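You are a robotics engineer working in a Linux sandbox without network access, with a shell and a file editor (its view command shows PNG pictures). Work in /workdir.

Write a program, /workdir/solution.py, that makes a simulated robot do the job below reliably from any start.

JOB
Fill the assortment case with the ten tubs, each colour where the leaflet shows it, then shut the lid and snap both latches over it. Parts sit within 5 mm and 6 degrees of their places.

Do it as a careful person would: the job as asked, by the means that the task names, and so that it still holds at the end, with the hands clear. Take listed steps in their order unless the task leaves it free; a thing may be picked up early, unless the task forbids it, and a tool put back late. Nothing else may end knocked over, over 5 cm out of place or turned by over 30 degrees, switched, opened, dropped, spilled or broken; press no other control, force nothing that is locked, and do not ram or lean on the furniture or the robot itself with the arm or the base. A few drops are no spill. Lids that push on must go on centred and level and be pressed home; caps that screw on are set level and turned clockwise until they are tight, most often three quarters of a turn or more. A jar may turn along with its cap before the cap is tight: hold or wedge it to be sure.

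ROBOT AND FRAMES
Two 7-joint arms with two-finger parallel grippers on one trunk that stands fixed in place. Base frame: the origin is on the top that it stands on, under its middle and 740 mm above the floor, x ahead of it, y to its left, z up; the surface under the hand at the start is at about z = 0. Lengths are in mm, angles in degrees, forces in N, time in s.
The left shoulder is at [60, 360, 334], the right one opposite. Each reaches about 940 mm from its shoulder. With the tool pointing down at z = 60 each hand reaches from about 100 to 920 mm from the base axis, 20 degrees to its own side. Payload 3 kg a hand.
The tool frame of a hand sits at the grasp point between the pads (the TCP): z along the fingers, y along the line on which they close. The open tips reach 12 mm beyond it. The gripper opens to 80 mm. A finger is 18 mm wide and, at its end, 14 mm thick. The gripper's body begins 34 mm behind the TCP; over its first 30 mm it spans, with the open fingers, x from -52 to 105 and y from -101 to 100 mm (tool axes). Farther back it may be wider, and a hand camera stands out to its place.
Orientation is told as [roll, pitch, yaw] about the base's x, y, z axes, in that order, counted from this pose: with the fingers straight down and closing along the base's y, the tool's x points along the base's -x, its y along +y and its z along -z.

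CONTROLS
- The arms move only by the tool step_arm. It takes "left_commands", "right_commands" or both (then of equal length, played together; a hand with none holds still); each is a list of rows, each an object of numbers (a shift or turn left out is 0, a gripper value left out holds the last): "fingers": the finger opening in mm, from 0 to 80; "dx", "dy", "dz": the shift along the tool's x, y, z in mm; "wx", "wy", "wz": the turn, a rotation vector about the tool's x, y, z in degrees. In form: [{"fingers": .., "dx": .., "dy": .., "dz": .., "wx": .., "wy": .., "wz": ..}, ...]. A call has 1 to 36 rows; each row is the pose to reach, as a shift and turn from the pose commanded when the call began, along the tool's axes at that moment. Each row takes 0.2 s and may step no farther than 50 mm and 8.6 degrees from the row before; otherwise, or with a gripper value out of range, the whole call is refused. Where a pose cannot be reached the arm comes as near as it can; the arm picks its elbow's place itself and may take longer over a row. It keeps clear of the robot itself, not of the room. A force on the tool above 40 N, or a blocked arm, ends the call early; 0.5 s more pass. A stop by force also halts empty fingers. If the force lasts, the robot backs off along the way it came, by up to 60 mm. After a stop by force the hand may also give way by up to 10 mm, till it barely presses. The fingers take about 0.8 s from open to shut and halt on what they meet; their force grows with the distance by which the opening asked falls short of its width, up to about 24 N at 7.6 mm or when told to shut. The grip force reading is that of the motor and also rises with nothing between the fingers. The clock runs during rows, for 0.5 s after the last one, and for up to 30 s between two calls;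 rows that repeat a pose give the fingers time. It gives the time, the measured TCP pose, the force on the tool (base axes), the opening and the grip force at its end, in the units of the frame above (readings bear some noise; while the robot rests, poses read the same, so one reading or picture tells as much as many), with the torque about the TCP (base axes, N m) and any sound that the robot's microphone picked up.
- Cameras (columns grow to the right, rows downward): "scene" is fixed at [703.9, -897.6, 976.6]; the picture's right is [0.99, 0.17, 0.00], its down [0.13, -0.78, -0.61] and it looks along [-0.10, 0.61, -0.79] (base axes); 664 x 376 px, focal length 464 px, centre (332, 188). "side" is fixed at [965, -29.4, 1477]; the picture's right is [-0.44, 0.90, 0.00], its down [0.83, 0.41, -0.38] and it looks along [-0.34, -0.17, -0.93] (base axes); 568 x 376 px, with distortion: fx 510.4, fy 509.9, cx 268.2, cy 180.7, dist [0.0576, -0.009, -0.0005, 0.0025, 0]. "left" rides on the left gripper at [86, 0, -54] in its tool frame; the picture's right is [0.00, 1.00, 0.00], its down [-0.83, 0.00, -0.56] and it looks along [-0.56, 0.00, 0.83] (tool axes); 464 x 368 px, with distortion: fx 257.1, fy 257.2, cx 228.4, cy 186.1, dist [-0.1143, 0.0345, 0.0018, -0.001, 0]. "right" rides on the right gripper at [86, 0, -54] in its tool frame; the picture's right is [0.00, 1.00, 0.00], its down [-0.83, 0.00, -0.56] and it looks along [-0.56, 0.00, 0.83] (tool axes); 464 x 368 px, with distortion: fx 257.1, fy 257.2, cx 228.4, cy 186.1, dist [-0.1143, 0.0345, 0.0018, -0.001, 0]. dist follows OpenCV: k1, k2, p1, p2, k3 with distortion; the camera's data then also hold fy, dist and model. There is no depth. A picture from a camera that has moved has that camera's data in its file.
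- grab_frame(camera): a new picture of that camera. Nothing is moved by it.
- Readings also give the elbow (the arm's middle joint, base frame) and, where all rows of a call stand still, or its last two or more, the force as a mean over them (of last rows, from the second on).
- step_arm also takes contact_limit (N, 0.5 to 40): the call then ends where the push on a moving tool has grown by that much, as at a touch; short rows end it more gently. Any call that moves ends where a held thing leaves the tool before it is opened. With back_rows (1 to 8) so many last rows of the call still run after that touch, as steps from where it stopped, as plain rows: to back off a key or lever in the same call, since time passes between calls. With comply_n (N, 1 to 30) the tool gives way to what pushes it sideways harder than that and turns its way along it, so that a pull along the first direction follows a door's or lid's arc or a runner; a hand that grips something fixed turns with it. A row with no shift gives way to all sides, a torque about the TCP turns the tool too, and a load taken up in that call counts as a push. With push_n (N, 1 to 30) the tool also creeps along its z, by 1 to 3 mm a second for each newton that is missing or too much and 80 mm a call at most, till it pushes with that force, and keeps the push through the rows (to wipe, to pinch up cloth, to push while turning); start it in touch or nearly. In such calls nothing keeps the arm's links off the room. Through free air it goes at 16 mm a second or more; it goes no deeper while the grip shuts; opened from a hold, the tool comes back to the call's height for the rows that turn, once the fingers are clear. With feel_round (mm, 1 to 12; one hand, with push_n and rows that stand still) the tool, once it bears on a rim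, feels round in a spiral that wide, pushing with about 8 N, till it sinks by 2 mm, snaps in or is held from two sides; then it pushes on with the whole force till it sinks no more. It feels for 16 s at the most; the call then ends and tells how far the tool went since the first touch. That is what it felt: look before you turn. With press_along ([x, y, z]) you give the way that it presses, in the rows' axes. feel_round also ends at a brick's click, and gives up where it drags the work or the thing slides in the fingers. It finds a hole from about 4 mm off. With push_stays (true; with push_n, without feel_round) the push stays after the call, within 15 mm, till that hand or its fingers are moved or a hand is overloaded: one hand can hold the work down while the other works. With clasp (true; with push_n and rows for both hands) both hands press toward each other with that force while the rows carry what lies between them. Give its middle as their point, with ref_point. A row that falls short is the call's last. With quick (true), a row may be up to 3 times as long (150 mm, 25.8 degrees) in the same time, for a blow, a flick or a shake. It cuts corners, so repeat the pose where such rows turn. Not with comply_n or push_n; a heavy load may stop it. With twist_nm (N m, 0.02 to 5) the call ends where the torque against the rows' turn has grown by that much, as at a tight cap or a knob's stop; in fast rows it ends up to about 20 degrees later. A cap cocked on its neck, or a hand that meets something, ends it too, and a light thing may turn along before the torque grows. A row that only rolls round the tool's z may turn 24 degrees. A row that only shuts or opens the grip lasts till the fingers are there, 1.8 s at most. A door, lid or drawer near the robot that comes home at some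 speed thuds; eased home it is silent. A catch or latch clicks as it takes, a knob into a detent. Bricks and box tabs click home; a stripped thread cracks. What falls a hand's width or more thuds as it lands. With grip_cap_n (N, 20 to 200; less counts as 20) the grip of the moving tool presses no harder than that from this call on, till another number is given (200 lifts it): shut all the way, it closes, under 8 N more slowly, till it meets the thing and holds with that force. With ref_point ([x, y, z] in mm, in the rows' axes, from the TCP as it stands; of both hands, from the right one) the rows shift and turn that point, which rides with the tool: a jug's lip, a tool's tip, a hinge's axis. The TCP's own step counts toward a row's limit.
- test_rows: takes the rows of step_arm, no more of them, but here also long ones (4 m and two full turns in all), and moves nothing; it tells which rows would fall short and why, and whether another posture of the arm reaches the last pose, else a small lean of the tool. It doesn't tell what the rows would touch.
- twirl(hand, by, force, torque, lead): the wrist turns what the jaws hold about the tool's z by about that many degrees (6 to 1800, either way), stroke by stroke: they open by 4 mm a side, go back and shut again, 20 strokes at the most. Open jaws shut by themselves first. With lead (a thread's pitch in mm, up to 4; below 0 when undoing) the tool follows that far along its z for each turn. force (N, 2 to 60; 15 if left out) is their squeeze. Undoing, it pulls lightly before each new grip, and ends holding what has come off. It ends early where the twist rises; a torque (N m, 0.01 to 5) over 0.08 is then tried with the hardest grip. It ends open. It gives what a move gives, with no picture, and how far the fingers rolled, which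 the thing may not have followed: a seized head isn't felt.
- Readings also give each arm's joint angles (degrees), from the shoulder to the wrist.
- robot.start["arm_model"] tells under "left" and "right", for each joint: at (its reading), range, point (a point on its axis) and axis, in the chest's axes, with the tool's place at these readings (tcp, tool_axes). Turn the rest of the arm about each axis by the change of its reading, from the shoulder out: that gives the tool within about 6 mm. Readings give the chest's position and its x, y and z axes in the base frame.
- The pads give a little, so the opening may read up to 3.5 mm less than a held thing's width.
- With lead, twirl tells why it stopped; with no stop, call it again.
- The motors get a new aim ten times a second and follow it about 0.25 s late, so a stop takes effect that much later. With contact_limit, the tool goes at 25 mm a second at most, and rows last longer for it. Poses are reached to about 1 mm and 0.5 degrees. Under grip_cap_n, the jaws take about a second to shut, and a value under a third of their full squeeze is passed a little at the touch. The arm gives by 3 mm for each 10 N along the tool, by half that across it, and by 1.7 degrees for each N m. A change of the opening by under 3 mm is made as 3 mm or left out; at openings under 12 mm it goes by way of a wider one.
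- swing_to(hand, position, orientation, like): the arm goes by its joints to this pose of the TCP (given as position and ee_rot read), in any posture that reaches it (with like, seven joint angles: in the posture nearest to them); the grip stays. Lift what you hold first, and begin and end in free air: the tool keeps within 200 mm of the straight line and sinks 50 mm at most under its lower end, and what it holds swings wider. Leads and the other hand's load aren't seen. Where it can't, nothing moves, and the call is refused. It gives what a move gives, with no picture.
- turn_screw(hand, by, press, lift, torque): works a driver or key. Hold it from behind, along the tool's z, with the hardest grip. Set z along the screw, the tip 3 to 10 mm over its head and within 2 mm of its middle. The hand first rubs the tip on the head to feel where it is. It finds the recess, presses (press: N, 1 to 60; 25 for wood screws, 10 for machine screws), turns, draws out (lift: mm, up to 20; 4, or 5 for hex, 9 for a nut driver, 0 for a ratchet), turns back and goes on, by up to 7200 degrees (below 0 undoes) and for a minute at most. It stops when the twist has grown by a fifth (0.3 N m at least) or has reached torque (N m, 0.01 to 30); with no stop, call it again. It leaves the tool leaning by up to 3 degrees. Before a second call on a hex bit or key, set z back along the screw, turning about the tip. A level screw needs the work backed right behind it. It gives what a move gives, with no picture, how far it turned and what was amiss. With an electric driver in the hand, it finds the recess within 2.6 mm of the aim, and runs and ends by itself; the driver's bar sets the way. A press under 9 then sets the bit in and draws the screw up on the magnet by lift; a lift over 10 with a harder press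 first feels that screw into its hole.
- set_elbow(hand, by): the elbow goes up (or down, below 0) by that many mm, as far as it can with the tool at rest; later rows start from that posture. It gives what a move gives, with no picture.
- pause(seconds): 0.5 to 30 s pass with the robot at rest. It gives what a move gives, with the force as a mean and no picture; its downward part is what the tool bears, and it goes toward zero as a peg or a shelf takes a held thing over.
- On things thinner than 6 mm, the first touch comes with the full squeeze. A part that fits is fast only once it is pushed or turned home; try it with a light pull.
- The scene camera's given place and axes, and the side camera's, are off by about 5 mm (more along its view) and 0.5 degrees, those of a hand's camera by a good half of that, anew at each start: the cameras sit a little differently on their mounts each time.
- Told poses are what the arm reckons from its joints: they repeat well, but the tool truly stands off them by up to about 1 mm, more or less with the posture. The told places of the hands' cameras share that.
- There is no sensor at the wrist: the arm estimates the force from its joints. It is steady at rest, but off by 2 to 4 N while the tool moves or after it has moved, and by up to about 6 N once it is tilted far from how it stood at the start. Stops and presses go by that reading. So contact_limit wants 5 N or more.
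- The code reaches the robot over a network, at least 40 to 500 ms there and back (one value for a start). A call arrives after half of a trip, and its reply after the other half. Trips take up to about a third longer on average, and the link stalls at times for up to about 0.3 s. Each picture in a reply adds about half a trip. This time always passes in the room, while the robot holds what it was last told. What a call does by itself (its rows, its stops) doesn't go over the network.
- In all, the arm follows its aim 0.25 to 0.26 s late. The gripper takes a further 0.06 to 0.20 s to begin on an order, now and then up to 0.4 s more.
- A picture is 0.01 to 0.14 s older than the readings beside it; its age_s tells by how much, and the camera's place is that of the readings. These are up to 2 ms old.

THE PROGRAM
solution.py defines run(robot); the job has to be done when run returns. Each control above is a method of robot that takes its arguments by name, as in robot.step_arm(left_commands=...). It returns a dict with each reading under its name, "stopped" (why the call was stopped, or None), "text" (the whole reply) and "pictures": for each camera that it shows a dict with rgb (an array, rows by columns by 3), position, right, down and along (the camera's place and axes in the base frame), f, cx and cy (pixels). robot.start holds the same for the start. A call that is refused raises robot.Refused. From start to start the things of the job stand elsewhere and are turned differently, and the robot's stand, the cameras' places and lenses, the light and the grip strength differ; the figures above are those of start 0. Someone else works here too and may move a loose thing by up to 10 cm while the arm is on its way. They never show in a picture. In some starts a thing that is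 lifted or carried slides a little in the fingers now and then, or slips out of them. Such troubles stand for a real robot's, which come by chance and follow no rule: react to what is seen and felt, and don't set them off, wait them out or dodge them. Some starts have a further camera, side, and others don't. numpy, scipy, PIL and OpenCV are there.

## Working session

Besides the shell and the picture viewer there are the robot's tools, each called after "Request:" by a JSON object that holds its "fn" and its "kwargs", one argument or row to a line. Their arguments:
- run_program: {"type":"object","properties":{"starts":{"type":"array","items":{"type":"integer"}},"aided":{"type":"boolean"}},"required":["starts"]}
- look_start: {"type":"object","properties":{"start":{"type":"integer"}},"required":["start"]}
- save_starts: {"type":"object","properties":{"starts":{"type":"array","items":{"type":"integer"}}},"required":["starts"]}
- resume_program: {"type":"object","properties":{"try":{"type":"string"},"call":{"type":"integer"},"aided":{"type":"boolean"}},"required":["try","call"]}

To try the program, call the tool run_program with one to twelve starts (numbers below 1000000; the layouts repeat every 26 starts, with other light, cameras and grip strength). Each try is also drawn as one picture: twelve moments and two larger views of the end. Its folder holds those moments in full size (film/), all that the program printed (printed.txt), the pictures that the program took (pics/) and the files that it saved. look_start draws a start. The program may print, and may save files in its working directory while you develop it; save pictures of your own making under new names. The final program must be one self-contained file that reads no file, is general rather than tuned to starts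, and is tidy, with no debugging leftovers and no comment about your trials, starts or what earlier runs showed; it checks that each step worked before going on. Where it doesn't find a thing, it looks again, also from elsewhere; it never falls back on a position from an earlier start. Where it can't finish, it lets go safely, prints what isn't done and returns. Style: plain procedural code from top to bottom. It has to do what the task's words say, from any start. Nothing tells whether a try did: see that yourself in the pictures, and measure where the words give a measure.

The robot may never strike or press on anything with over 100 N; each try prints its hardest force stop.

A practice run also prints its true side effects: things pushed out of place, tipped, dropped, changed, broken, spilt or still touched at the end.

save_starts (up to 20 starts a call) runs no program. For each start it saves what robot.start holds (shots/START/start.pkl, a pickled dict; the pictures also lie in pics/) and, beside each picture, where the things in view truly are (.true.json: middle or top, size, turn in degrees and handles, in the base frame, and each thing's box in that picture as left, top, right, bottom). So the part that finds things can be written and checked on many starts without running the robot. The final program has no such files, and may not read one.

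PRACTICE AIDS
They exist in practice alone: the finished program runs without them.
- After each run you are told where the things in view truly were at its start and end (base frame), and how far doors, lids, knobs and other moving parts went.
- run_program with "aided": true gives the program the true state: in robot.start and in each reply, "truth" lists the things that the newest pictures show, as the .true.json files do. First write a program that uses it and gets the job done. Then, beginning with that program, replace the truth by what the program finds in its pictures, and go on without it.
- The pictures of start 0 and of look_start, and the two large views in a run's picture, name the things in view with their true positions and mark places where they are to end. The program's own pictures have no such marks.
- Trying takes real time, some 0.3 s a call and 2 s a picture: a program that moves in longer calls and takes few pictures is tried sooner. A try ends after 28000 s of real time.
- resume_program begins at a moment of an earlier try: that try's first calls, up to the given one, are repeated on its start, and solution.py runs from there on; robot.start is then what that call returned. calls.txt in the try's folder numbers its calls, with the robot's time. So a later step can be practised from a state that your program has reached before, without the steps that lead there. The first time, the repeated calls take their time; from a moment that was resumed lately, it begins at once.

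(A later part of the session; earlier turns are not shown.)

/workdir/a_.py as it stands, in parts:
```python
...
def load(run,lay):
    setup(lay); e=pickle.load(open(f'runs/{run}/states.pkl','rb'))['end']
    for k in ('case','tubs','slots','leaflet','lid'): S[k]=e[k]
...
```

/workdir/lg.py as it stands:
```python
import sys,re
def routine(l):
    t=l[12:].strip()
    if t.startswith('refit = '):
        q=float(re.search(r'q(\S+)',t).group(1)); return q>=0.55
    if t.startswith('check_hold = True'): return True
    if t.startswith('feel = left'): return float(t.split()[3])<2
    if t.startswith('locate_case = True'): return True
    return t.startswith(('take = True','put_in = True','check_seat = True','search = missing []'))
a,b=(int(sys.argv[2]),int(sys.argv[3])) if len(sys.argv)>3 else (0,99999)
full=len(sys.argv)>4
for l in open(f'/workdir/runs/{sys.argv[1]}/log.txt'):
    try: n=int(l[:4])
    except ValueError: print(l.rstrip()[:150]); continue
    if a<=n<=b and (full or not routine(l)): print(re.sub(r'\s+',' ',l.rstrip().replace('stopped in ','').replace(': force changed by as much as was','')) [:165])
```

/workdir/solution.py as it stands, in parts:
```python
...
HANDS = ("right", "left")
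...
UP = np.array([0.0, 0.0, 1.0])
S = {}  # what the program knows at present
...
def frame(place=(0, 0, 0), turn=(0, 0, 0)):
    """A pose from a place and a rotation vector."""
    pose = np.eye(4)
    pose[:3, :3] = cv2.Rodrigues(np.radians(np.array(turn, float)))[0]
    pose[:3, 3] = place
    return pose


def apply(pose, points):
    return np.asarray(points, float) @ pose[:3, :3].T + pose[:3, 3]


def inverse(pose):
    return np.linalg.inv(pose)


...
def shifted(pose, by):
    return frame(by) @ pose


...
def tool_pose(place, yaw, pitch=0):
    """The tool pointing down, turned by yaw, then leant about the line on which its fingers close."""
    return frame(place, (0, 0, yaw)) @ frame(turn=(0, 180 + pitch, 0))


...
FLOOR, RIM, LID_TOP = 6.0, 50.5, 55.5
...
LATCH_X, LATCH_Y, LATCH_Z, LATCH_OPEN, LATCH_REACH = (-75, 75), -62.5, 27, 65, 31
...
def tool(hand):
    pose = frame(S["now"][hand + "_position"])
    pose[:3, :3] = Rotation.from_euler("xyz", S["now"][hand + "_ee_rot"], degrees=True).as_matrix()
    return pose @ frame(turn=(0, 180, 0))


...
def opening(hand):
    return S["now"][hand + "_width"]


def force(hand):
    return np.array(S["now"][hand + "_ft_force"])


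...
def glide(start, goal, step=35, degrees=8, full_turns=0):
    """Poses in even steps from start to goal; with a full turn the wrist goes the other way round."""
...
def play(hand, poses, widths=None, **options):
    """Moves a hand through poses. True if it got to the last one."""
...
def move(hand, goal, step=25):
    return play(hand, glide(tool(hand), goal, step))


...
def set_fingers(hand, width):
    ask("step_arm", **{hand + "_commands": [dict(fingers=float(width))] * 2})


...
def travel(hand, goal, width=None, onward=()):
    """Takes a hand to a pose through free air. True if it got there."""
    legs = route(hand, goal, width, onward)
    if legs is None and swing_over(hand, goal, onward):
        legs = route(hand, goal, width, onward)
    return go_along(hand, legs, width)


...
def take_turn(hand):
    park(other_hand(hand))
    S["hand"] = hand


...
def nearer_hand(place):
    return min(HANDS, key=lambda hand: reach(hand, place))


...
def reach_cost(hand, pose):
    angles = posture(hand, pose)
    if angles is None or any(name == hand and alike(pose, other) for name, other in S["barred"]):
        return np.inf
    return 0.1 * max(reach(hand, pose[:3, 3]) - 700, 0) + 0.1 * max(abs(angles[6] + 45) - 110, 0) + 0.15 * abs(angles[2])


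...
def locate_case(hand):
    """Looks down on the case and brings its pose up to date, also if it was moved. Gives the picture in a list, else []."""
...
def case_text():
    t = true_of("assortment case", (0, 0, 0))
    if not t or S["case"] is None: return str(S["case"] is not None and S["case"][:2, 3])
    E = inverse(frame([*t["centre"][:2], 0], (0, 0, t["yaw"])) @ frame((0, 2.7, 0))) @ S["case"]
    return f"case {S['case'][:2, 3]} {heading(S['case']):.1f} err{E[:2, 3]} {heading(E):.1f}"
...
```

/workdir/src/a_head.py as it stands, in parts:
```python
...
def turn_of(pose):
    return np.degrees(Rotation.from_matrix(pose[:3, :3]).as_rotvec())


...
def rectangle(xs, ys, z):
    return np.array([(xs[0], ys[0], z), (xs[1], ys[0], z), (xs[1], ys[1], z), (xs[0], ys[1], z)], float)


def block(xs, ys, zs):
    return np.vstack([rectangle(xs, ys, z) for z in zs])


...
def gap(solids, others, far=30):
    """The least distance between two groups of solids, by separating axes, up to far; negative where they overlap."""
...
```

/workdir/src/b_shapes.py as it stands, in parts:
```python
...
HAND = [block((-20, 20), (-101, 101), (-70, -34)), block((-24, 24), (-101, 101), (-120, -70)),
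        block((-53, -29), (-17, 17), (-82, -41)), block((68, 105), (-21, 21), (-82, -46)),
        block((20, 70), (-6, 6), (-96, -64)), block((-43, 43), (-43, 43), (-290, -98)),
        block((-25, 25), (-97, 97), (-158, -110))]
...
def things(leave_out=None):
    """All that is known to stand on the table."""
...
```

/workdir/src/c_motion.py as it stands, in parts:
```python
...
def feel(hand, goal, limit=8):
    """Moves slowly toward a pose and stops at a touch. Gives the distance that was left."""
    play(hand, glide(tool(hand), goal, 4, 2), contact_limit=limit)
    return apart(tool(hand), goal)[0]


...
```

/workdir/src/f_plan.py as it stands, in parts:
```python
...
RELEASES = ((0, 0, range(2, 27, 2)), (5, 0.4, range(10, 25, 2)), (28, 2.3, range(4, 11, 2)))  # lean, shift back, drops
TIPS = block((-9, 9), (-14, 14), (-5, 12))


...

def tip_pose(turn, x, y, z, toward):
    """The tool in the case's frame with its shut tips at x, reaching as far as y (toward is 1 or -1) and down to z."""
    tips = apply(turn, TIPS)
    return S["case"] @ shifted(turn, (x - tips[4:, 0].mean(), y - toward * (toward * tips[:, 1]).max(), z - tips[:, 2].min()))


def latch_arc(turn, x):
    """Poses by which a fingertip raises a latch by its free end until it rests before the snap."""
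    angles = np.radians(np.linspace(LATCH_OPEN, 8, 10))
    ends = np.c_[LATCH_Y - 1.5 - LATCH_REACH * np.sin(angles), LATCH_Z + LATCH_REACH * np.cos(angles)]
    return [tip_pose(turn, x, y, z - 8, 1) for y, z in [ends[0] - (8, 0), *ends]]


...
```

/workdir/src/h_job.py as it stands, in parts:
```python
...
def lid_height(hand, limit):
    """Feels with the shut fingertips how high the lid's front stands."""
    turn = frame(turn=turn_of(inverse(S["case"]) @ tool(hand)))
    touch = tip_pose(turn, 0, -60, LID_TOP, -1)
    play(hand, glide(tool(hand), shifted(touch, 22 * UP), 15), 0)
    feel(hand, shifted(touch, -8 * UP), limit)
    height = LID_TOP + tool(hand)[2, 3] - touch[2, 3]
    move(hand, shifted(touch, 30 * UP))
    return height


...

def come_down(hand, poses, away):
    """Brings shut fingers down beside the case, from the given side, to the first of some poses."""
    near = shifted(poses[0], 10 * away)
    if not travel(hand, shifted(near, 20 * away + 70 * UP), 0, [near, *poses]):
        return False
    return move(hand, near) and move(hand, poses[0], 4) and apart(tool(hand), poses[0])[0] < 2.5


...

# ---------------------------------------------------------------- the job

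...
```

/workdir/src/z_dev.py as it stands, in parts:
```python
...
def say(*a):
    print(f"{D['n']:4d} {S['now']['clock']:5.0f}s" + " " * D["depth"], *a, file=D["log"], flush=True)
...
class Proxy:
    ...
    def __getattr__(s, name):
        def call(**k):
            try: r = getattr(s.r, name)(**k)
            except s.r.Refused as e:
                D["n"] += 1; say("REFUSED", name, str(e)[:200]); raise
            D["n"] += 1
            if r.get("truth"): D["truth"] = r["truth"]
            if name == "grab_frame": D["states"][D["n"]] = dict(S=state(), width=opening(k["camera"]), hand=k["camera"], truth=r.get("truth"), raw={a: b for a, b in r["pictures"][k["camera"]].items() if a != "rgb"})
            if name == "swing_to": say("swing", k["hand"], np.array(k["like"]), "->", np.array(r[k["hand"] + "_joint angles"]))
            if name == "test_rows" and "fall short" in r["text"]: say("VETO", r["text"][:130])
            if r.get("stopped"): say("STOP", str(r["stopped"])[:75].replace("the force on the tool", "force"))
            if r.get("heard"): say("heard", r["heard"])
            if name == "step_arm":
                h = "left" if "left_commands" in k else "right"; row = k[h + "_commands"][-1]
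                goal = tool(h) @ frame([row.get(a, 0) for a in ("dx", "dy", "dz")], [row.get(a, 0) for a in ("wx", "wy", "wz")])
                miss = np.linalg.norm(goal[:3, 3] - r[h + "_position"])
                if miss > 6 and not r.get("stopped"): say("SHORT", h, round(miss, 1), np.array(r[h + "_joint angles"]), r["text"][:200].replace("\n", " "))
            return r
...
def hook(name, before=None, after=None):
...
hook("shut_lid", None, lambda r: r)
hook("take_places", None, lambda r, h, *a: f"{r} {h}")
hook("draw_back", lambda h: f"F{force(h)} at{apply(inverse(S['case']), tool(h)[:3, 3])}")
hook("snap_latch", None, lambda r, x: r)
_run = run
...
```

View /workdir/runs/017_start37/film.png

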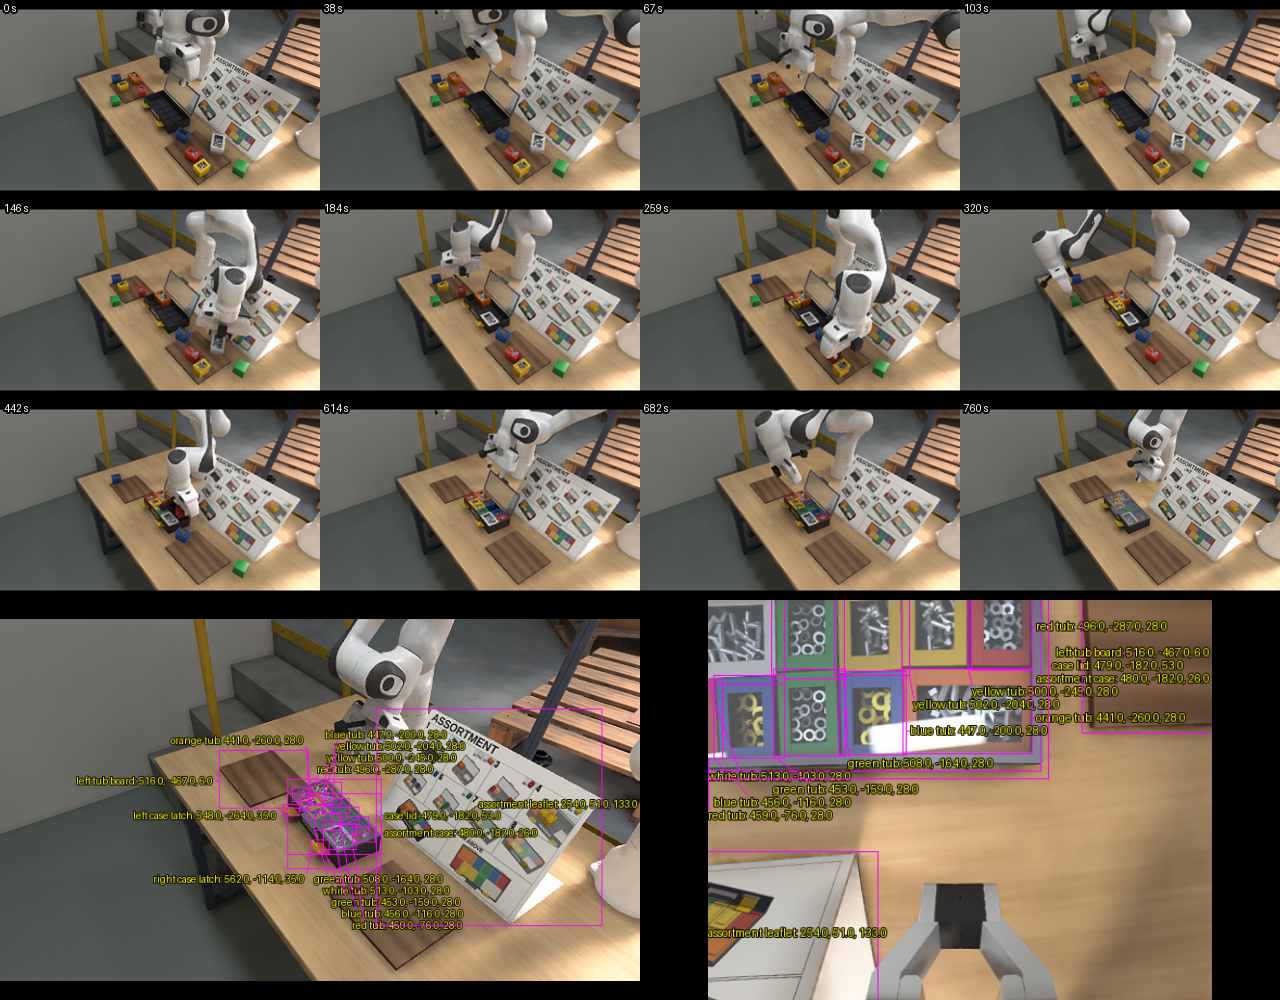

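```bash
cd /workdir; grep -H "draw_back\|shut_lid" runs/01[47]_start*/log.txt | sed 's/runs\///; s/\/log.txt://; s/  */ /g' | cut -c1-100; tail -5 runs/017_start37/calls.txt | cut -c1-200; head -3 runs/017_start37/calls.txt | cut -c1-200
```

```text
014_start26 239 477s shut_lid = True
014_start26 262 528s draw_back F[15.9 -3.4 0.3] at[-76.2 -68. 63.2]
014_start26 289 588s draw_back F[15.5 0.4 -0.9] at[ 78.6 -68. 62.8]
014_start29 250 469s shut_lid = True
014_start29 272 513s draw_back F[-14. -11.9 4.7] at[-75.1 -64.3 61.4]
014_start29 297 558s draw_back F[ -7.7 -14.2 4.2] at[ 77.2 -68.6 62.2]
014_start30 276 492s shut_lid = True
014_start30 299 537s draw_back F[12.5 -0.8 -0.1] at[-80.7 -68.3 67.1]
014_start30 323 582s draw_back F[13.7 2.5 -0.5] at[ 76.5 -69.2 62. ]
014_start31 242 425s shut_lid = True
014_start31 258 453s draw_back F[-4.1 14.4 3.1] at[-76.1 -70. 62.4]
014_start31 279 494s draw_back F[-4.5 13.5 4. ] at[ 75.5 -70.4 61.7]
014_start32 285 514s shut_lid = True
014_start32 294 540s draw_back F[-0.2 -0.5 -0.9] at[-526.4 53.6 350.3]
014_start32 305 567s draw_back F[ 0.1 -0.7 -0.1] at[ -79. -109.1 47.8]
014_start32 316 589s draw_back F[-0.7 0.1 0.4] at[805.3 62.4 351.2]
014_start32 322 604s draw_back F[ 0.5 0.7 -0.9] at[ -71.1 -109.5 47.1]
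014_start32 334 634s draw_back F[-1.2 -0.4 -0.5] at[-525.5 52.8 349.4]
014_start32 342 655s draw_back F[ 0.8 -0.6 1.2] at[ -75.1 -117.4 44.2]
014_start32 357 690s draw_back F[-0.8 -0.3 -1.5] at[-526. 52.9 349.8]
014_start32 375 726s draw_back F[13.5 -4.6 0. ] at[-77.4 -68.2 62.9]
014_start32 401 779s draw_back F[ 9.5 -0.9 0.1] at[ 77.3 -69.4 62.9]
014_start33 335 683s shut_lid = True
014_start33 354 713s draw_back F[ 1.5 19.8 2.9] at[-78.2 -66.9 62.2]
014_start33 375 754s draw_back F[-1.6 11.6 2.3] at[ 74.9 -74.3 61.3]
017_start37 412 721s shut_lid = True
017_start37 415 725s draw_back F[-1.4 0.4 1.5] at[802.3 126.1 350. ]
017_start37 423 735s draw_back F[-2.9 1.4 0.1] at[802.3 126. 350. ]
017_start37 431 755s draw_back F[-1.8 3. -0.4] at[801.5 127.6 350. ]
017_start37 433 760s draw_back F[-1.6 2.6 0.5] at[801.6 127.7 349.9]
017_start38 455 653s shut_lid = True
017_start38 481 698s draw_back F[15.9 -4.8 -3. ] at[-80.7 -70.4 67.1]
017_start38 521 760s draw_back F[15.8 -1.1 2.1] at[ 71.6 -67.1 67.9]
017_start39 444 674s shut_lid = True
017_start39 473 735s draw_back F[14.5 -2.9 -4.7] at[-81.3 -71.8 66.5]
017_start39 519 815s draw_back F[13.6 7.1 -3.7] at[ 73. -67.3 66.8]
017_start40 433 644s shut_lid = True
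017_start40 445 667s draw_back F[-0.6 0.3 -0.8] at[-466.4 -27.9 350.2]
017_start40 456 669s draw_back F[-0.6 1.5 1. ] at[-462.9 -77.1 360.8]
017_start40 474 702s draw_back F[-0.1 1.9 -0.2] at[-466.1 -27. 349.3]
017_start40 483 704s draw_back F[ 0.7 0.1 -1.1] at[-462.5 -77.8 359.5]
017_start40 488 717s draw_back F[-1.1 -1.6 -0.2] at[861. 54.9 349.7]
017_start40 491 724s draw_back F[-1.6 0. -1.1] at[860.9 54.8 349.7]
017_start40 494 728s draw_back F[-0.9 -0.3 -1.2] at[860.8 55.2 349.7]
017_start40 497 735s draw_back F[-1.5 -0.4 -1.1] at[860.8 55.1 349.6]
017_start40 501 740s draw_back F[-1. -0.4 -0.8] at[860.7 54.2 349.6]
017_start40 509 758s draw_back F[ 1.5 -1.3 -2.9] at[ -72. -108.9 48. ]
017_start41 429 685s shut_lid = True
017_start41 448 721s draw_back F[ 1.6 -7.5 0.5] at[-74.6 -73.3 61.7]
017_start41 481 778s draw_back F[ 8.7 -15.4 -0.5] at[ 80.3 -67.9 66.2]
017_start42 369 531s shut_lid = True
017_start42 389 560s draw_back F[ 1.3 19.5 4.4] at[-77.6 -69.4 62.5]
017_start42 415 601s draw_back F[-1.9 20.6 5.8] at[ 75.1 -70.2 62.6]
017_start43 389 563s shut_lid = True
017_start43 409 595s draw_back F[ -3.9 -14.1 5.3] at[-74.7 -71.3 61.8]
017_start43 438 641s draw_back F[ -3.5 -14. 3. ] at[ 75.8 -71.3 62.2]
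017_start44 609 910s shut_lid = True
017_start44 645 968s draw_back F[19.5 -7.1 -2.5] at[-77.3 -65.5 62.9]
017_start44 669 1022s draw_back F[-0.5 -0.1 -0.3] at[ 74.5 -138.8 359.5]
017_start44 693 1059s draw_back F[-0.4 -0.3 0.4] at[ 74.9 -108.9 43.8]
017_start44 737 1129s draw_back F[14. 0.6 0.3] at[ 80.9 -65.9 68.2]
017_start45 608 760s shut_lid = True
017_start45 640 798s draw_back F[ 0.3 -0.6 0.8] at[ -74.9 -139. 360.1]
017_start45 661 810s draw_back F[ 0.4 -1. 0.2] at[ -74.9 -139.1 359.8]
017_start45 690 835s draw_back F[ 1. -0.1 0.4] at[ -74.8 -139.4 359.9]
017_start45 711 846s draw_back F[ 0.5 -0.4 0.1] at[ -75. -139.4 359.9]
017_start45 739 871s draw_back F[-0.3 -0.4 1.8] at[ -74.5 -145.1 360.1]
017_start45 759 882s draw_back F[-0.2 0.1 1.6] at[ -74.5 -145.2 360. ]
017_start45 788 911s draw_back F[ 0.5 -0.4 1.4] at[ -74.9 -139.7 360.4]
017_start45 808 921s draw_back F[ 0.6 -0.1 1.7] at[ -74.9 -139.6 360.2]
017_start45 849 960s draw_back F[ 0.4 -0.5 1.3] at[ -75.1 -145. 360.3]
017_start45 879 977s draw_back F[ 0.2 -0.2 0.6] at[ -74.9 -145. 360.1]
017_start45 899 1009s draw_back F[-3.6 -8.3 3.3] at[ 75. -76. 61.7]
017_start46 376 499s shut_lid = True
017_start46 412 548s draw_back F[14.3 -3.9 -6. ] at[-82.3 -69. 67.5]
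017_start46 456 611s draw_back F[17.5 4. -1.9] at[ 71.4 -67.1 67.5]
429 751.8 s step_arm
430 753.5 s step_arm
431 755.3 s step_arm
432 757.6 s step_arm
433 760.2 s step_arm
1 1.4 s step_arm
2 2.7 s step_arm
3 3.2 s test_rows
```

```bash
cd /workdir && tail -25 runs/015_start26/solution.py | cut -c1-220; head -20 runs/015_start26/printed.txt | cut -c1-300; ls shots | tr '\n' ' '; python3 - <<'E'
import pickle
st=pickle.load(open('/workdir/shots/0/start.pkl','rb')); print(list(st.keys()))
a=[pickle.load(open(f'/workdir/shots/{s}/start.pkl','rb'))['arm_model']['right'] for s in (0,1)]
print(a[0]['point'][:2],a[1]['point'][:2],a[0]['at'],a[1]['at'])
E
python3 lg.py 017_start42 350 420 full | cut -c1-150
```

```text
    return legs is not None and go_along(hand, legs, width) and apart(tool(hand), goal)[0] < 10


def park(hand):
    goal = tool_pose((430, 630, 350), 0) if hand == "left" else tool_pose((430, -700, 350), 0)
    return apart(tool(hand), goal)[0] < 10 or travel(hand, goal)


def take_turn(hand):
    park(other_hand(hand))
    S["hand"] = hand

def run(robot):
    start = robot.start
    S.update(robot=robot, now=dict(start), heard="")
    np.set_printoptions(suppress=True, precision=1)
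    print(start["text"][:900])
    here = tool("right")
    r = robot.test_rows(right_commands=rows_for("right", [shifted(here, UP*30), shifted(here, UP*100), shifted(here,(0,-100,100))]))
    print({k:v for k,v in r.items() if k not in ("pictures",)})
    r = robot.step_arm(right_commands=rows_for("right", [shifted(here, UP*30), shifted(here, UP*60)]))
    print(r["text"][:1200]); print(r.keys())
    note(r); here = tool("right")
    r = robot.test_rows(right_commands=rows_for("right", [shifted(here, (50,0,0)), shifted(here, (100,0,0))]))
    print(r["text"])
clock: 594.8
left_position: [571.8, -88.8, 140.7]
left_ee_rot: [0.2, -0.2, 176.9]
left_ft_force: [0.5, 0.6, 0.2]
left_torque: [-0.03, 0.1, 0.04]
left_width: 0.0
left_finger_force: 18.3
left_joint angles: [62.7, 38.8, -25.1, 95.4, 20.6, 50.4, -154.1]
left_elbow: [209.0, 149.0, 534.1]
right_position: [345.6, -83.2, 133.1]
right_ee_rot: [-0.2, -32.4, 31.5]
right_ft_force: [1.5, -0.7, -1.9]
right_torque: [0.07, -0.08, 0.06]
right_width: 0.0
right_finger_force: 20.2
right_joint angles: [-60.5, 48.2, 87.9, 161.4, -120.1, 43.7, 94.5]
right_elbow: [249.0, -526.1, 541.9]
right joints allow a turn about the tool's z of: [50.0, -350.0]
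chest position: [-0.1, 0.1, 333.9]
chest axes: [[1.0, 0.0, 0.0], [0.0, 1.0, 0.0], [0.0, 0.0, 1.0]]
0 1 10 11 12 13 14 15 16 17 18 19 2 20 21 22 23 24 25 26 27 3 4 5 6 7 8 9 ['stopped', 'text', 'clock', 'left_position', 'left_ee_rot', 'left_ft_force', 'left_torque', 'left_width', 'left_finger_force', 'left_joint angles', 'left_elbow', 'right_position', 'right_ee_rot', 'right_ft_force', 'right_torque', 'right_width', 'right_finger_force', 'right_joint angles', 'right_elbow', 'chest position', 'chest axes', 'pictures', 'arm_model']
[[60.0, -360.0, 0.0], [60.0, -360.0, 0.0]] [[60.0, -360.0, 0.0], [60.0, -360.0, 0.0]] [-60.2, -17.05, -5.86, 147.55, -2.25, 49.41, -64.34] [-17.39, -43.81, -0.44, 157.94, -0.29, 65.82, -17.64]
 351 498s locate_case = True q0.93 case [ 459.6 -213.7] 167.6 err[-1.2 -0.2] -0.4
 357 506s refit = q0.96 moved[ 0.2 -0.3 0.4][ 0.7 -1.1 0.1] orange [ 533.6 -258.2 28.4] tilt1 err[ 0.6 -0.2 0.4] tilt0
 357 506s refit = q0.94 moved[-0.6 1.4 0.3][ 1.4 0.7 -0.3] white [ 385.8 -170.2 28.3] tilt2 err[ 0.8 -0.2 0.3] tilt0
 357 506s refit = q0.91 moved[-1.1 -0.4 0.6][-0.3 3.4 0.2] red [ 354.6 -218.9 28.6] tilt3 err[1.6 0.1 0.6] tilt0
 357 506s refit = q0.83 moved[0.5 0.9 0.7][-0.2 0.4 0.1] red [ 565.1 -209.1 28.7] tilt0 err[ 0.1 -1.1 0.7] tilt0
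 357 506s refit = q0.76 moved[-0.1 1.1 0.7][ 2.5 -0.8 -1.1] yellow [ 525.6 -200.6 28.7] tilt3 err[ 0.6 -0.6 0.7] tilt0
 357 506s refit = q0.79 moved[-0.1 1.1 0.2][ 1.7 -1.2 0.4] yellow [ 485.5 -191.8 28.2] tilt2 err[ 0.5 -0.8 0.2] tilt0
 357 506s refit = q0.96 moved[-1.4 0.1 1.4][-1.3 1.7 0.4] blue [ 475. -245.8 29.4] tilt2 err[2. 0.2 1.4] tilt0
 357 506s refit = q0.90 moved[ 1.6 -0.5 1.1][-0.7 -1. 0.4] blue [ 392.1 -227. 29.1] tilt1 err[0.1 1. 1.1] tilt0
 357 506s refit = q0.85 moved[-0.8 0.2 -0.5][0.9 4.8 0.6] green [ 434.4 -237. 27.6] tilt5 err[ 2.4 0. -0.4] tilt0
 357 506s refit = q0.84 moved[-0.4 1.7 2.9][ 2.2 -1.7 1.2] green [ 445.6 -183.7 30.9] tilt3 err[ 0.6 -1.7 2.9] tilt0
 357 506s all_seated = True
 360 508s locate_case = True q0.86 case [ 459.4 -213.3] 167.7 err[-0.8 -0.6] -0.3
 363 516s feel = left 0.7 F[ 0.2 0.8 -0.4]
 367 526s STOP row 8 (right hand): force changed by as much as
 367 528s feel = left 7.1 F[ 1.7 -0.4 0.9]
 368 530s lid_height = 54.6
 369 531s shut_lid = True
 372 534s locate_case = True q0.98 case [ 459.8 -213.4] 167.7 err[-1.2 -0.5] -0.3
 380 549s take_places = True left
 389 559s heard click
 389 560s draw_back F[ 1.3 19.5 4.4] at[-77.6 -69.4 62.5]
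 390 560s SHORT left 9.2 [ 63.1 50.5 -20.8 86.7 21.9 46.8 -68.2] clock: 562.2 left_position: [550.8, -148.8, 62.1] left_ee_rot: [0.1, 0.1, -102.2] lef
 393 567s snap_latch = True
 399 576s locate_case = True q0.97 case [ 460.1 -215.7] 166.6 err[-0.8 -0.1] -0.4
 407 591s take_places = True left
 415 600s heard click
 415 601s draw_back F[-1.9 20.6 5.8] at[ 75.1 -70.2 62.6]
 416 601s SHORT left 7.2 [ 78.8 34.7 -24.1 117.4 25.9 32.6 -67. ] clock: 602.7 left_position: [406.5, -115.6, 62.3] left_ee_rot: [0.2, -0.4, -103.4] l
 419 608s snap_latch = True
```

```bash
cd /workdir && cat > mk.py <<'E'
"""mk.py TRY STATE_CALL 'code' : dev build that resumes with the state saved at STATE_CALL and runs code"""
import sys,glob
src=''.join(open(f).read() for f in sorted(glob.glob('/workdir/src/*.py')))
body=open(sys.argv[1]).read()
src+=f'''
def _run(robot):
    import glob, os
    start = robot.start
    start["arm_model"] = pickle.load(open("/workdir/shots/0/start.pkl", "rb"))["arm_model"]
    for name, call, state_call in RESUME:
        line = open(f"/workdir/runs/{{name}}/calls.txt").read().splitlines()[call - 1]
        if abs(float(line.split()[1]) - start["clock"]) < 1.2:
            d = pickle.load(open(f"/workdir/runs/{{name}}/states.pkl", "rb"))
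            S.update(d["states"][min(n for n in d["states"] if n >= state_call)]["S"], robot=robot, now=dict(start), spots=d["spots"])
            return experiment()
    print("no state", start["clock"])
{body}
'''
open('/workdir/solution.py','w').write(src)
E
cat > ex1.py <<'E'
RESUME=[("017_start42",369,370),("017_start37",412,413),("017_start40",433,434),("014_start33",335,336),("017_start44",609,610)]
PINCH=74
def pinch_arc(x, flip):
    poses=[]
    for angle in np.radians(np.r_[LATCH_OPEN, np.linspace(LATCH_OPEN, 9, 10)]):
        y, z = LATCH_Y - 1.5 - LATCH_REACH*np.sin(angle) - 8*(not poses), LATCH_Z + LATCH_REACH*np.cos(angle)
        grab, clear = np.interp(angle, np.radians((9, 30)), (4.6, 8)), np.interp(angle, np.radians((9, 30)), (1, 4))
        roll=np.degrees(np.arcsin((LID_TOP+clear+grab-z)/PINCH))
        poses.append(S["case"] @ frame((x,y,z),(roll,0,0)) @ tool_pose((0,PINCH/2,12-grab),flip))
    return poses
def tell(what,hand):
    R=S["case"][:3,:3]; T=inverse(S["case"])@tool(hand); w=opening(hand); tips=apply(T,[(0,w/2,12),(0,-w/2,12)]); tips=tips[np.argsort(tips[:,1])]
    print(what,"F",force(hand)@R,"w",w,"g",S["now"][hand+"_finger_force"],"tips",tips[:,1:].ravel(),S["heard"]); S["heard"]=""
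def experiment():
    S["held"]=None
    for x in LATCH_X:
        hand=nearer_hand(S["case"][:3,3]); locate_case(hand); print(case_text())
        cost,hand,flip=min((max(reach_cost(h,p) for p in pinch_arc(x,f)[::10]),h,f) for h in HANDS for f in (0,180))
        poses=pinch_arc(x,flip); take_turn(hand); S["heard"]=""
        print(hand,flip,cost,travel(hand,shifted(poses[0],60*UP),PINCH,poses)); move(hand,poses[0],10); tell("down",hand)
        play(hand,poses[1:]); tell("arc",hand)
        move(hand,shifted(tool(hand),-7*UP),2); tell("press",hand)
        for w in (68,62,56,50):
            set_fingers(hand,w); c="click" in S["heard"]; tell(f"sq{w}",hand)
            if c: break
        play(hand,glide(tool(hand),shifted(tool(hand),40*UP),8),80); tell("up",hand)
        S["latches"][x]=0
    locate_case(hand); print(case_text())
E
python3 mk.py ex1.py
```

```text
(no output)
```

Request:
{"fn": "resume_program", "kwargs": {
  "try": "017_start42",
  "call": 369,
  "aided": true
}}

```text
start 42: the program ran to its end; ended at 596 s after 31 calls; force stops 0; side effects: none; picture: runs/018_start42/film.png
truly, at the start (base frame, mm): assortment case middle [459.0, -211.0, 26.0], turned 168.0 degrees; red tub middle [558.0, -370.0, 22.0], turned -99.0 degrees; yellow tub middle [459.0, -645.0, 22.0], turned -110.0 degrees; yellow tub middle [518.0, 122.0, 34.0], turned 90.0 degrees; green tub middle [518.0, -428.0, 34.0], turned 90.0 degrees; white tub middle [393.0, 119.0, 34.0], turned 44.0 degrees; orange tub middle [439.0, -465.0, 34.0], turned -84.0 degrees; blue tub middle [526.0, -545.0, 34.0], turned 148.0 degrees; green tub middle [522.0, -44.0, 34.0], turned -110.0 degrees; blue tub middle [412.0, -3.0, 34.0], turned 90.0 degrees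; red tub middle [518.0, 50.0, 34.0], turned 90.0 degrees; case lid middle [441.0, -293.0, 113.0], turned to 108.0 degrees (shut 0.0, open 108.0); left case latch middle [549.0, -153.0, 35.0], turned to 65.0 degrees (shut 0.0, open 65.0); right case latch middle [402.0, -121.0, 35.0], turned to 65.0 degrees (shut 0.0, open 65.0); left tub board middle [470.0, -500.0, 6.0], turned 90.0 degrees; right tub board middle [470.0, 50.0, 6.0], turned 90.0 degrees
truly, at the end (base frame, mm): assortment case middle [459.0, -213.0, 26.0], turned 167.0 degrees; red tub middle [565.0, -211.0, 28.0], turned -12.0 degrees; yellow tub middle [525.0, -202.0, 28.0], turned -13.0 degrees; yellow tub middle [485.0, -194.0, 28.0], turned 168.0 degrees; green tub middle [432.0, -238.0, 28.0], turned 167.0 degrees; white tub middle [385.0, -171.0, 28.0], turned -13.0 degrees; orange tub middle [532.0, -261.0, 28.0], turned -13.0 degrees; blue tub middle [472.0, -249.0, 28.0], turned 167.0 degrees; green tub middle [446.0, -184.0, 28.0], turned 167.0 degrees; blue tub middle [392.0, -229.0, 28.0], turned 168.0 degrees; red tub middle [352.0, -220.0, 28.0], turned 168.0 degrees; case lid middle [459.0, -214.0, 53.0], turned to -0.0 degrees (shut 0.0, open 108.0); left case latch middle [545.0, -173.0, 45.0], turned to -0.0 degrees (shut 0.0, open 65.0); right case latch middle [399.0, -139.0, 45.0], turned to -0.0 degrees (shut 0.0, open 65.0); left tub board middle [470.0, -500.0, 6.0], turned 90.0 degrees; right tub board middle [470.0, 50.0, 6.0], turned 90.0 degrees
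truly, parts that move: case lid turns from 0 (shut) to 108 (open) degrees: 108 at the start, -0 to 108 on the way, -0 at the end; left case latch turns from 0 (shut) to 65 (open) degrees: 65 at the start, -0 to 65 on the way, -0 at the end; right case latch turns from 0 (shut) to 65 (open) degrees: 65 at the start, -0 to 65 on the way, -0 at the end
case [ 459.8 -213.4] 167.7 err[-1.3 -0.6] -0.3
right 0 0.0 True
down F [-1.3 -0.3  0.7] w 74.1 g 0.1 tips [-97.1  32.5 -28.2  59.9] 
arc F [ 0.6 -1.3  0.2] w 74.1 g 0.0 tips [-68.5  53.2   5.5  56.8] 
press F [ 4.7  1.7 12.4] w 74.5 g 0.9 tips [-68.9  51.1   5.5  55.3] 
sq68 F [ 1.5  2.9 10.3] w 71.0 g 9.0 tips [-66.7  50.9   4.2  55.3] 
sq62 F [ 0.  -0.1 12.3] w 65.1 g 7.8 tips [-64.6  51.3   0.4  55.3] 
sq56 F [ 1.2  2.1 12.5] w 58.9 g 6.8 tips [-62.2  51.8  -3.4  55.2] 
sq50 F [ 2.1 -0.8 12.1] w 54.6 g 12.5 tips [-60.9  52.   -6.4  55.2] click
up F [-0.5  0.2 -0.2] w 79.6 g 0.1 tips [-70.9  86.1   8.6  89.7] 
case [ 459.6 -215.2] 166.9 err[-1.1 -0.7] -0.1
left 180 0.0 True
down F [ 1.3 -1.9 -0. ] w 73.7 g 0.2 tips [-97.5  32.8 -28.9  59.9] 
arc F [0.2 0.  0.4] w 73.7 g 0.0 tips [-68.5  52.8   5.1  56.4] 
press F [ 3.7 -5.1 11.4] w 73.3 g 0.1 tips [-67.7  50.6   5.5  55. ] 
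sq68 F [ 2.1 -3.7 11.2] w 71.0 g 8.8 tips [-66.7  50.5   4.1  55.2] 
sq62 F [ 4.5 -4.9 11.2] w 65.9 g 9.6 tips [-64.5  50.8   1.2  55. ] 
sq56 F [ 4.4 -7.1 11.1] w 60.8 g 12.4 tips [-62.7  51.1  -2.1  54.9] click
up F [-0.4 -1.4 -1.3] w 80.0 g 0.1 tips [-70.9  86.    9.   90. ] 
case [ 458.8 -216.2] 167.1 err[-0.5  0.4] 0.1
```

```bash
cd /workdir; python3 - <<'E'
s=open('ex1.py').read()
s=s.replace('''-7*UP),2); tell("press",hand)
        for w in (68,62,56,50):
            set_fingers(hand,w); c="click" in S["heard"]; tell(f"sq{w}",hand)
            if c: break
''','''-11*UP),2); tell("press",hand)
        n=0
        for w in (67,60,53,46,39,32):
            play(hand,[shifted(tool(hand),1.5*S["case"][:3,1])]*3,w); c="click" in S["heard"]; tell(f"sq{w}",hand)
            n+=bool(n or c)
            if n>(2 if x>0 else 0): break
''')
open('ex1.py','w').write(s)
E
python3 mk.py ex1.py
```

```text
(no output)
```

Request:
{"fn": "resume_program", "kwargs": {
  "try": "017_start40",
  "call": 433,
  "aided": true
}}

```text
start 40: the program ran to its end; ended at 702 s after 30 calls; force stops 0; side effects: none; picture: runs/019_start40/film.png
truly, at the start (base frame, mm): assortment case middle [433.0, -234.0, 26.0], turned 86.0 degrees; red tub middle [554.0, -353.0, 22.0], turned -71.0 degrees; yellow tub middle [502.0, -513.0, 34.0], turned 93.0 degrees; yellow tub middle [488.0, 171.0, 30.0], turned -173.0 degrees; green tub middle [485.0, -457.0, 34.0], turned -96.0 degrees; white tub middle [383.0, 86.0, 34.0], turned 49.0 degrees; orange tub middle [422.0, -545.0, 34.0], turned 90.0 degrees; blue tub middle [523.0, -643.0, 22.0], turned -156.0 degrees; green tub middle [518.0, -22.0, 34.0], turned 90.0 degrees; blue tub middle [423.0,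 -72.0, 27.0], turned -91.0 degrees; red tub middle [478.0, 49.0, 34.0], turned -126.0 degrees; right case latch middle [513.0, -164.0, 35.0], turned to 65.0 degrees (shut 0.0, open 65.0); case lid middle [349.0, -228.0, 113.0], turned to 108.0 degrees (shut 0.0, open 108.0); left tub board middle [470.0, -500.0, 6.0], turned 90.0 degrees; right tub board middle [470.0, 50.0, 6.0], turned 90.0 degrees; left case latch middle [503.0, -313.0, 35.0], turned to 65.0 degrees (shut 0.0, open 65.0)
truly, at the end (base frame, mm): assortment case middle [432.0, -234.0, 26.0], turned 87.0 degrees; red tub middle [452.0, -338.0, 28.0], turned -93.0 degrees; yellow tub middle [453.0, -297.0, 28.0], turned 87.0 degrees; yellow tub middle [457.0, -255.0, 28.0], turned -93.0 degrees; green tub middle [403.0, -210.0, 28.0], turned -92.0 degrees; white tub middle [460.0, -152.0, 28.0], turned 87.0 degrees; orange tub middle [396.0, -314.0, 28.0], turned 87.0 degrees; blue tub middle [401.0, -251.0, 28.0], turned -93.0 degrees; green tub middle [458.0, -214.0, 28.0], turned 88.0 degrees; blue tub middle [405.0, -169.0, 28.0], turned -92.0 degrees; red tub middle [407.0, -129.0, 28.0], turned -93.0 degrees; case lid middle [431.0, -233.0, 53.0], turned to -0.0 degrees (shut 0.0, open 108.0); right case latch middle [494.0, -161.0, 45.0], turned to -0.0 degrees (shut 0.0, open 65.0); left case latch middle [487.0, -311.0, 45.0], turned to -0.0 degrees (shut 0.0, open 65.0); left tub board middle [470.0, -500.0, 6.0], turned 90.0 degrees; right tub board middle [470.0, 50.0, 6.0], turned 90.0 degrees
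truly, parts that move: right case latch turns from 0 (shut) to 65 (open) degrees: 65 at the start, -0 to 65 on the way, -0 at the end; case lid turns from 0 (shut) to 108 (open) degrees: 108 at the start, -0 to 108 on the way, -0 at the end; left case latch turns from 0 (shut) to 65 (open) degrees: 65 at the start, -0 to 65 on the way, -0 at the end
case [ 431.6 -232.7] 86.4 err[ 1.1 -0.2] 0.4
right 0 10.037626487692284 True
down F [ 1.  -0.2  0.3] w 74.0 g 0.1 tips [-97.3  32.8 -28.5  60.1] 
arc F [ 1.   0.1 -1.6] w 74.0 g 0.0 tips [-68.3  53.3   5.7  56.7] 
press F [-1.4  4.  23.3] w 75.1 g 3.2 tips [-69.   49.4   5.9  54.9] 
sq67 F [-1.8  4.1 24.3] w 71.2 g 11.2 tips [-66.2  50.    4.9  55. ] 
sq60 F [-1.4 -2.6 21.7] w 66.9 g 17.2 tips [-63.9  50.3   2.8  55. ] 
sq53 F [-0.5 -9.1 19.5] w 61.9 g 23.0 tips [-63.1  50.4  -1.3  54.8] click
up F [ 0.6  0.3 -2.2] w 80.0 g 0.0 tips [-66.   82.1  13.9  85.7] 
case [ 431.4 -232.8] 86.4 err[ 1. -0.] 0.4
left 180 0.0 True
down F [ 0.3  2.4 -1. ] w 73.8 g 0.2 tips [-97.   32.7 -28.4  60.2] 
arc F [-0.2  1.4 -0.8] w 74.0 g 0.3 tips [-68.1  53.3   5.8  56.7] 
press F [ 7.5  5.4 18. ] w 74.8 g 2.4 tips [-69.   49.9   5.6  55. ] 
sq67 F [ 5.1  3.8 17.4] w 70.3 g 7.6 tips [-66.3  50.3   3.9  54.9] 
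sq60 F [ 2.7 -1.3 15.4] w 65.0 g 12.2 tips [-64.2  51.    0.7  54.8] click
sq53 F [  0.6 -10.3  15.2] w 59.5 g 16.0 tips [-63.   51.7  -3.6  54.9] 
sq46 F [ -0.3 -16.7  13.2] w 56.7 g 25.5 tips [-62.7  51.6  -6.1  54.8] 
up F [-0.4  0.8 -1.1] w 79.5 g 0.1 tips [-64.6  81.5  14.8  85.1] 
case [ 429.7 -233. ] 87.2 err[ 0.8 -0.4] 0.2
```

```bash
cd /workdir && python3 - <<'E'
import re
p='src/f_plan.py'; s=open(p).read()
i=s.index('def tip_pose(')
s=s[:i]+'''def latch_arc(x, flip):
    """Poses by which one finger raises a latch up to its snap while the other comes down over the lid."""
    poses = []
    for angle, ahead in [(LATCH_OPEN, 8), *((angle, 0) for angle in np.linspace(LATCH_OPEN, 9, 10))]:
        end = apply(frame((x, LATCH_Y, LATCH_Z), (angle, 0, 0)), (0, 0, LATCH_REACH)) - (0, 1.5 + ahead, 0)
        overlap, clearance = np.interp(angle, (9, 30), (4.6, 8)), np.interp(angle, (9, 30), (1, 4))
        roll = np.degrees(np.arcsin((LID_TOP + clearance + overlap - end[2]) / PINCH))
        poses.append(S["case"] @ frame(end, (roll, 0, 0)) @ tool_pose((0, PINCH / 2, 12 - overlap), flip))
    return poses


def plan_latch(x):
    """The hand that snaps a latch, with its poses, or None."""
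    best, found = np.inf, None
    for hand, flip in itertools.product(HANDS, (0, 180)):
        poses = latch_arc(x, flip)
        cost = 2 * (hand != S["hand"]) + max(reach_cost(hand, pose) for pose in poses[::5])
        if cost < best and gap([apply(pose, HAND) for pose in poses], things()) > 8:
            best, found = cost, (hand, poses)
    return found
'''
s=s.replace('TIPS = block((-9, 9), (-14, 14), (-5, 12))\n','PINCH = 74  # the opening of the fingers at a latch\n')
open(p,'w').write(s)
p='src/h_job.py'; s=open(p).read()
i=s.index('def come_down('); j=s.index('# ---------------------------------------------------------------- the job')
s=s[:i]+'''def pinch_latch(hand, poses):
    """Raises a latch, holds the case down with the finger on the lid, and squeezes. True if the latch clicked."""
    S["heard"] = ""
    if feel(hand, poses[0]) < 3 and play(hand, poses[1:]) and move(hand, shifted(poses[-1], -11 * UP), 2):
        for width in np.arange(PINCH - 7, 25, -7):
            if "click" in S["heard"] or not play(hand, [shifted(tool(hand), 1.5 * S["case"][:3, 1])] * 3, width):
                break
    play(hand, glide(tool(hand), shifted(tool(hand), 60 * UP), 8), 80)
    return "click" in S["heard"]


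def snap_latch(x):
    for _ in range(6):
        plan = plan_latch(x)
        plan = plan and locate_case(plan[0]) and plan_latch(x)
        if not plan:
            S["barred"] = []
            continue
        hand, poses = plan
        if not take_turn(hand) or not travel(hand, shifted(poses[0], 45 * UP), PINCH, poses):
            S["barred"].append((hand, poses[0]))
        elif pinch_latch(hand, poses):
            S["latches"][x] = 0
            return True
    return False


'''+s[j:]
s=s.replace('''    turn = frame(turn=turn_of(inverse(S["case"]) @ tool(hand)))
    touch = tip_pose(turn, 0, -60, LID_TOP, -1)
''','''    tips = apply(inverse(S["case"]) @ tool(hand), rectangle((-9, 9), (-14, 14), 12))
    touch = shifted(tool(hand), S["case"][:3, :3] @ ((0, -60, LID_TOP) - np.r_[tips[:, 0].mean(), tips[:, 1:].min(0)]))
''')
open(p,'w').write(s)
p='src/z_dev.py'; s=open(p).read()
s=s.replace('''hook("take_places", None, lambda r, h, *a: f"{r} {h}")
hook("draw_back", lambda h: f"F{force(h)} at{apply(inverse(S['case']), tool(h)[:3, 3])}")
''','''hook("pinch_latch", None, lambda r, h, *a: f"{r} {h}")
''')
s=s.replace('''if r.get("heard"): say("heard", r["heard"])''','''if r.get("heard"): say("heard", r["heard"], *([f"{h} w{r[h + '_width']} g{r[h + '_finger_force']} F{r[h + '_ft_force']}" for h in HANDS if h + "_commands" in k]))''')
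open(p,'w').write(s)
E
grep -H "heard" runs/017_start*/log.txt | grep -v click | sed 's/runs\/017_start//; s/\/log.txt://; s/  */ /g' | cut -c1-100
for s in 35 36 37 38 39 40 41 42 43 44 45 46; do echo "$s: veto $(grep -c VETO runs/017_start$s/log.txt) refused $(grep -c REFUSED runs/017_start$s/log.txt) swing $(grep -c ' swing ' runs/017_start$s/log.txt) short $(grep -c SHORT runs/017_start$s/log.txt) travelfail $(grep -c 'travel = FAILED' runs/017_start$s/log.txt) moves $(grep -c 'move_tub' runs/017_start$s/log.txt) setdown $(grep -c set_down runs/017_start$s/log.txt) moved $(grep -c case_has_moved runs/017_start$s/log.txt) press $(grep -c press_home runs/017_start$s/log.txt) sweep $(grep -c sweep runs/017_start$s/log.txt) holdF $(grep -c 'check_hold = False' runs/017_start$s/log.txt) takeF $(grep -c 'take = False' runs/017_start$s/log.txt)"; done
```

```text
36 249 342s heard thud
39 312 465s heard thud
40 428 628s heard thud
41 424 669s heard thud
44 79 124s heard thud
44 604 893s heard thud
45 604 753s heard thud
35: veto 21 refused 12 swing 4 short 0 travelfail 390 moves 45 setdown 0 moved 0 press 0 sweep 1 holdF 0 takeF 44
36: veto 41 refused 0 swing 6 short 0 travelfail 0 moves 11 setdown 2 moved 1 press 0 sweep 2 holdF 0 takeF 0
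37: veto 19 refused 0 swing 2 short 0 travelfail 63 moves 14 setdown 2 moved 1 press 0 sweep 1 holdF 0 takeF 0
38: veto 49 refused 0 swing 8 short 2 travelfail 0 moves 13 setdown 1 moved 4 press 0 sweep 1 holdF 0 takeF 1
39: veto 78 refused 0 swing 13 short 0 travelfail 0 moves 11 setdown 0 moved 2 press 0 sweep 1 holdF 0 takeF 0
40: veto 43 refused 39 swing 8 short 0 travelfail 55 moves 13 setdown 1 moved 2 press 0 sweep 1 holdF 0 takeF 0
41: veto 33 refused 0 swing 5 short 1 travelfail 0 moves 12 setdown 1 moved 4 press 0 sweep 1 holdF 2 takeF 0
42: veto 19 refused 0 swing 3 short 2 travelfail 0 moves 10 setdown 0 moved 2 press 0 sweep 1 holdF 0 takeF 0
43: veto 0 refused 0 swing 0 short 1 travelfail 0 moves 12 setdown 2 moved 3 press 0 sweep 1 holdF 0 takeF 0
44: veto 122 refused 0 swing 25 short 2 travelfail 5 moves 17 setdown 2 moved 1 press 0 sweep 1 holdF 1 takeF 4
45: veto 213 refused 9 swing 24 short 0 travelfail 21 moves 17 setdown 1 moved 3 press 0 sweep 1 holdF 0 takeF 6
46: veto 35 refused 0 swing 6 short 2 travelfail 0 moves 11 setdown 0 moved 2 press 0 sweep 1 holdF 0 takeF 1
```

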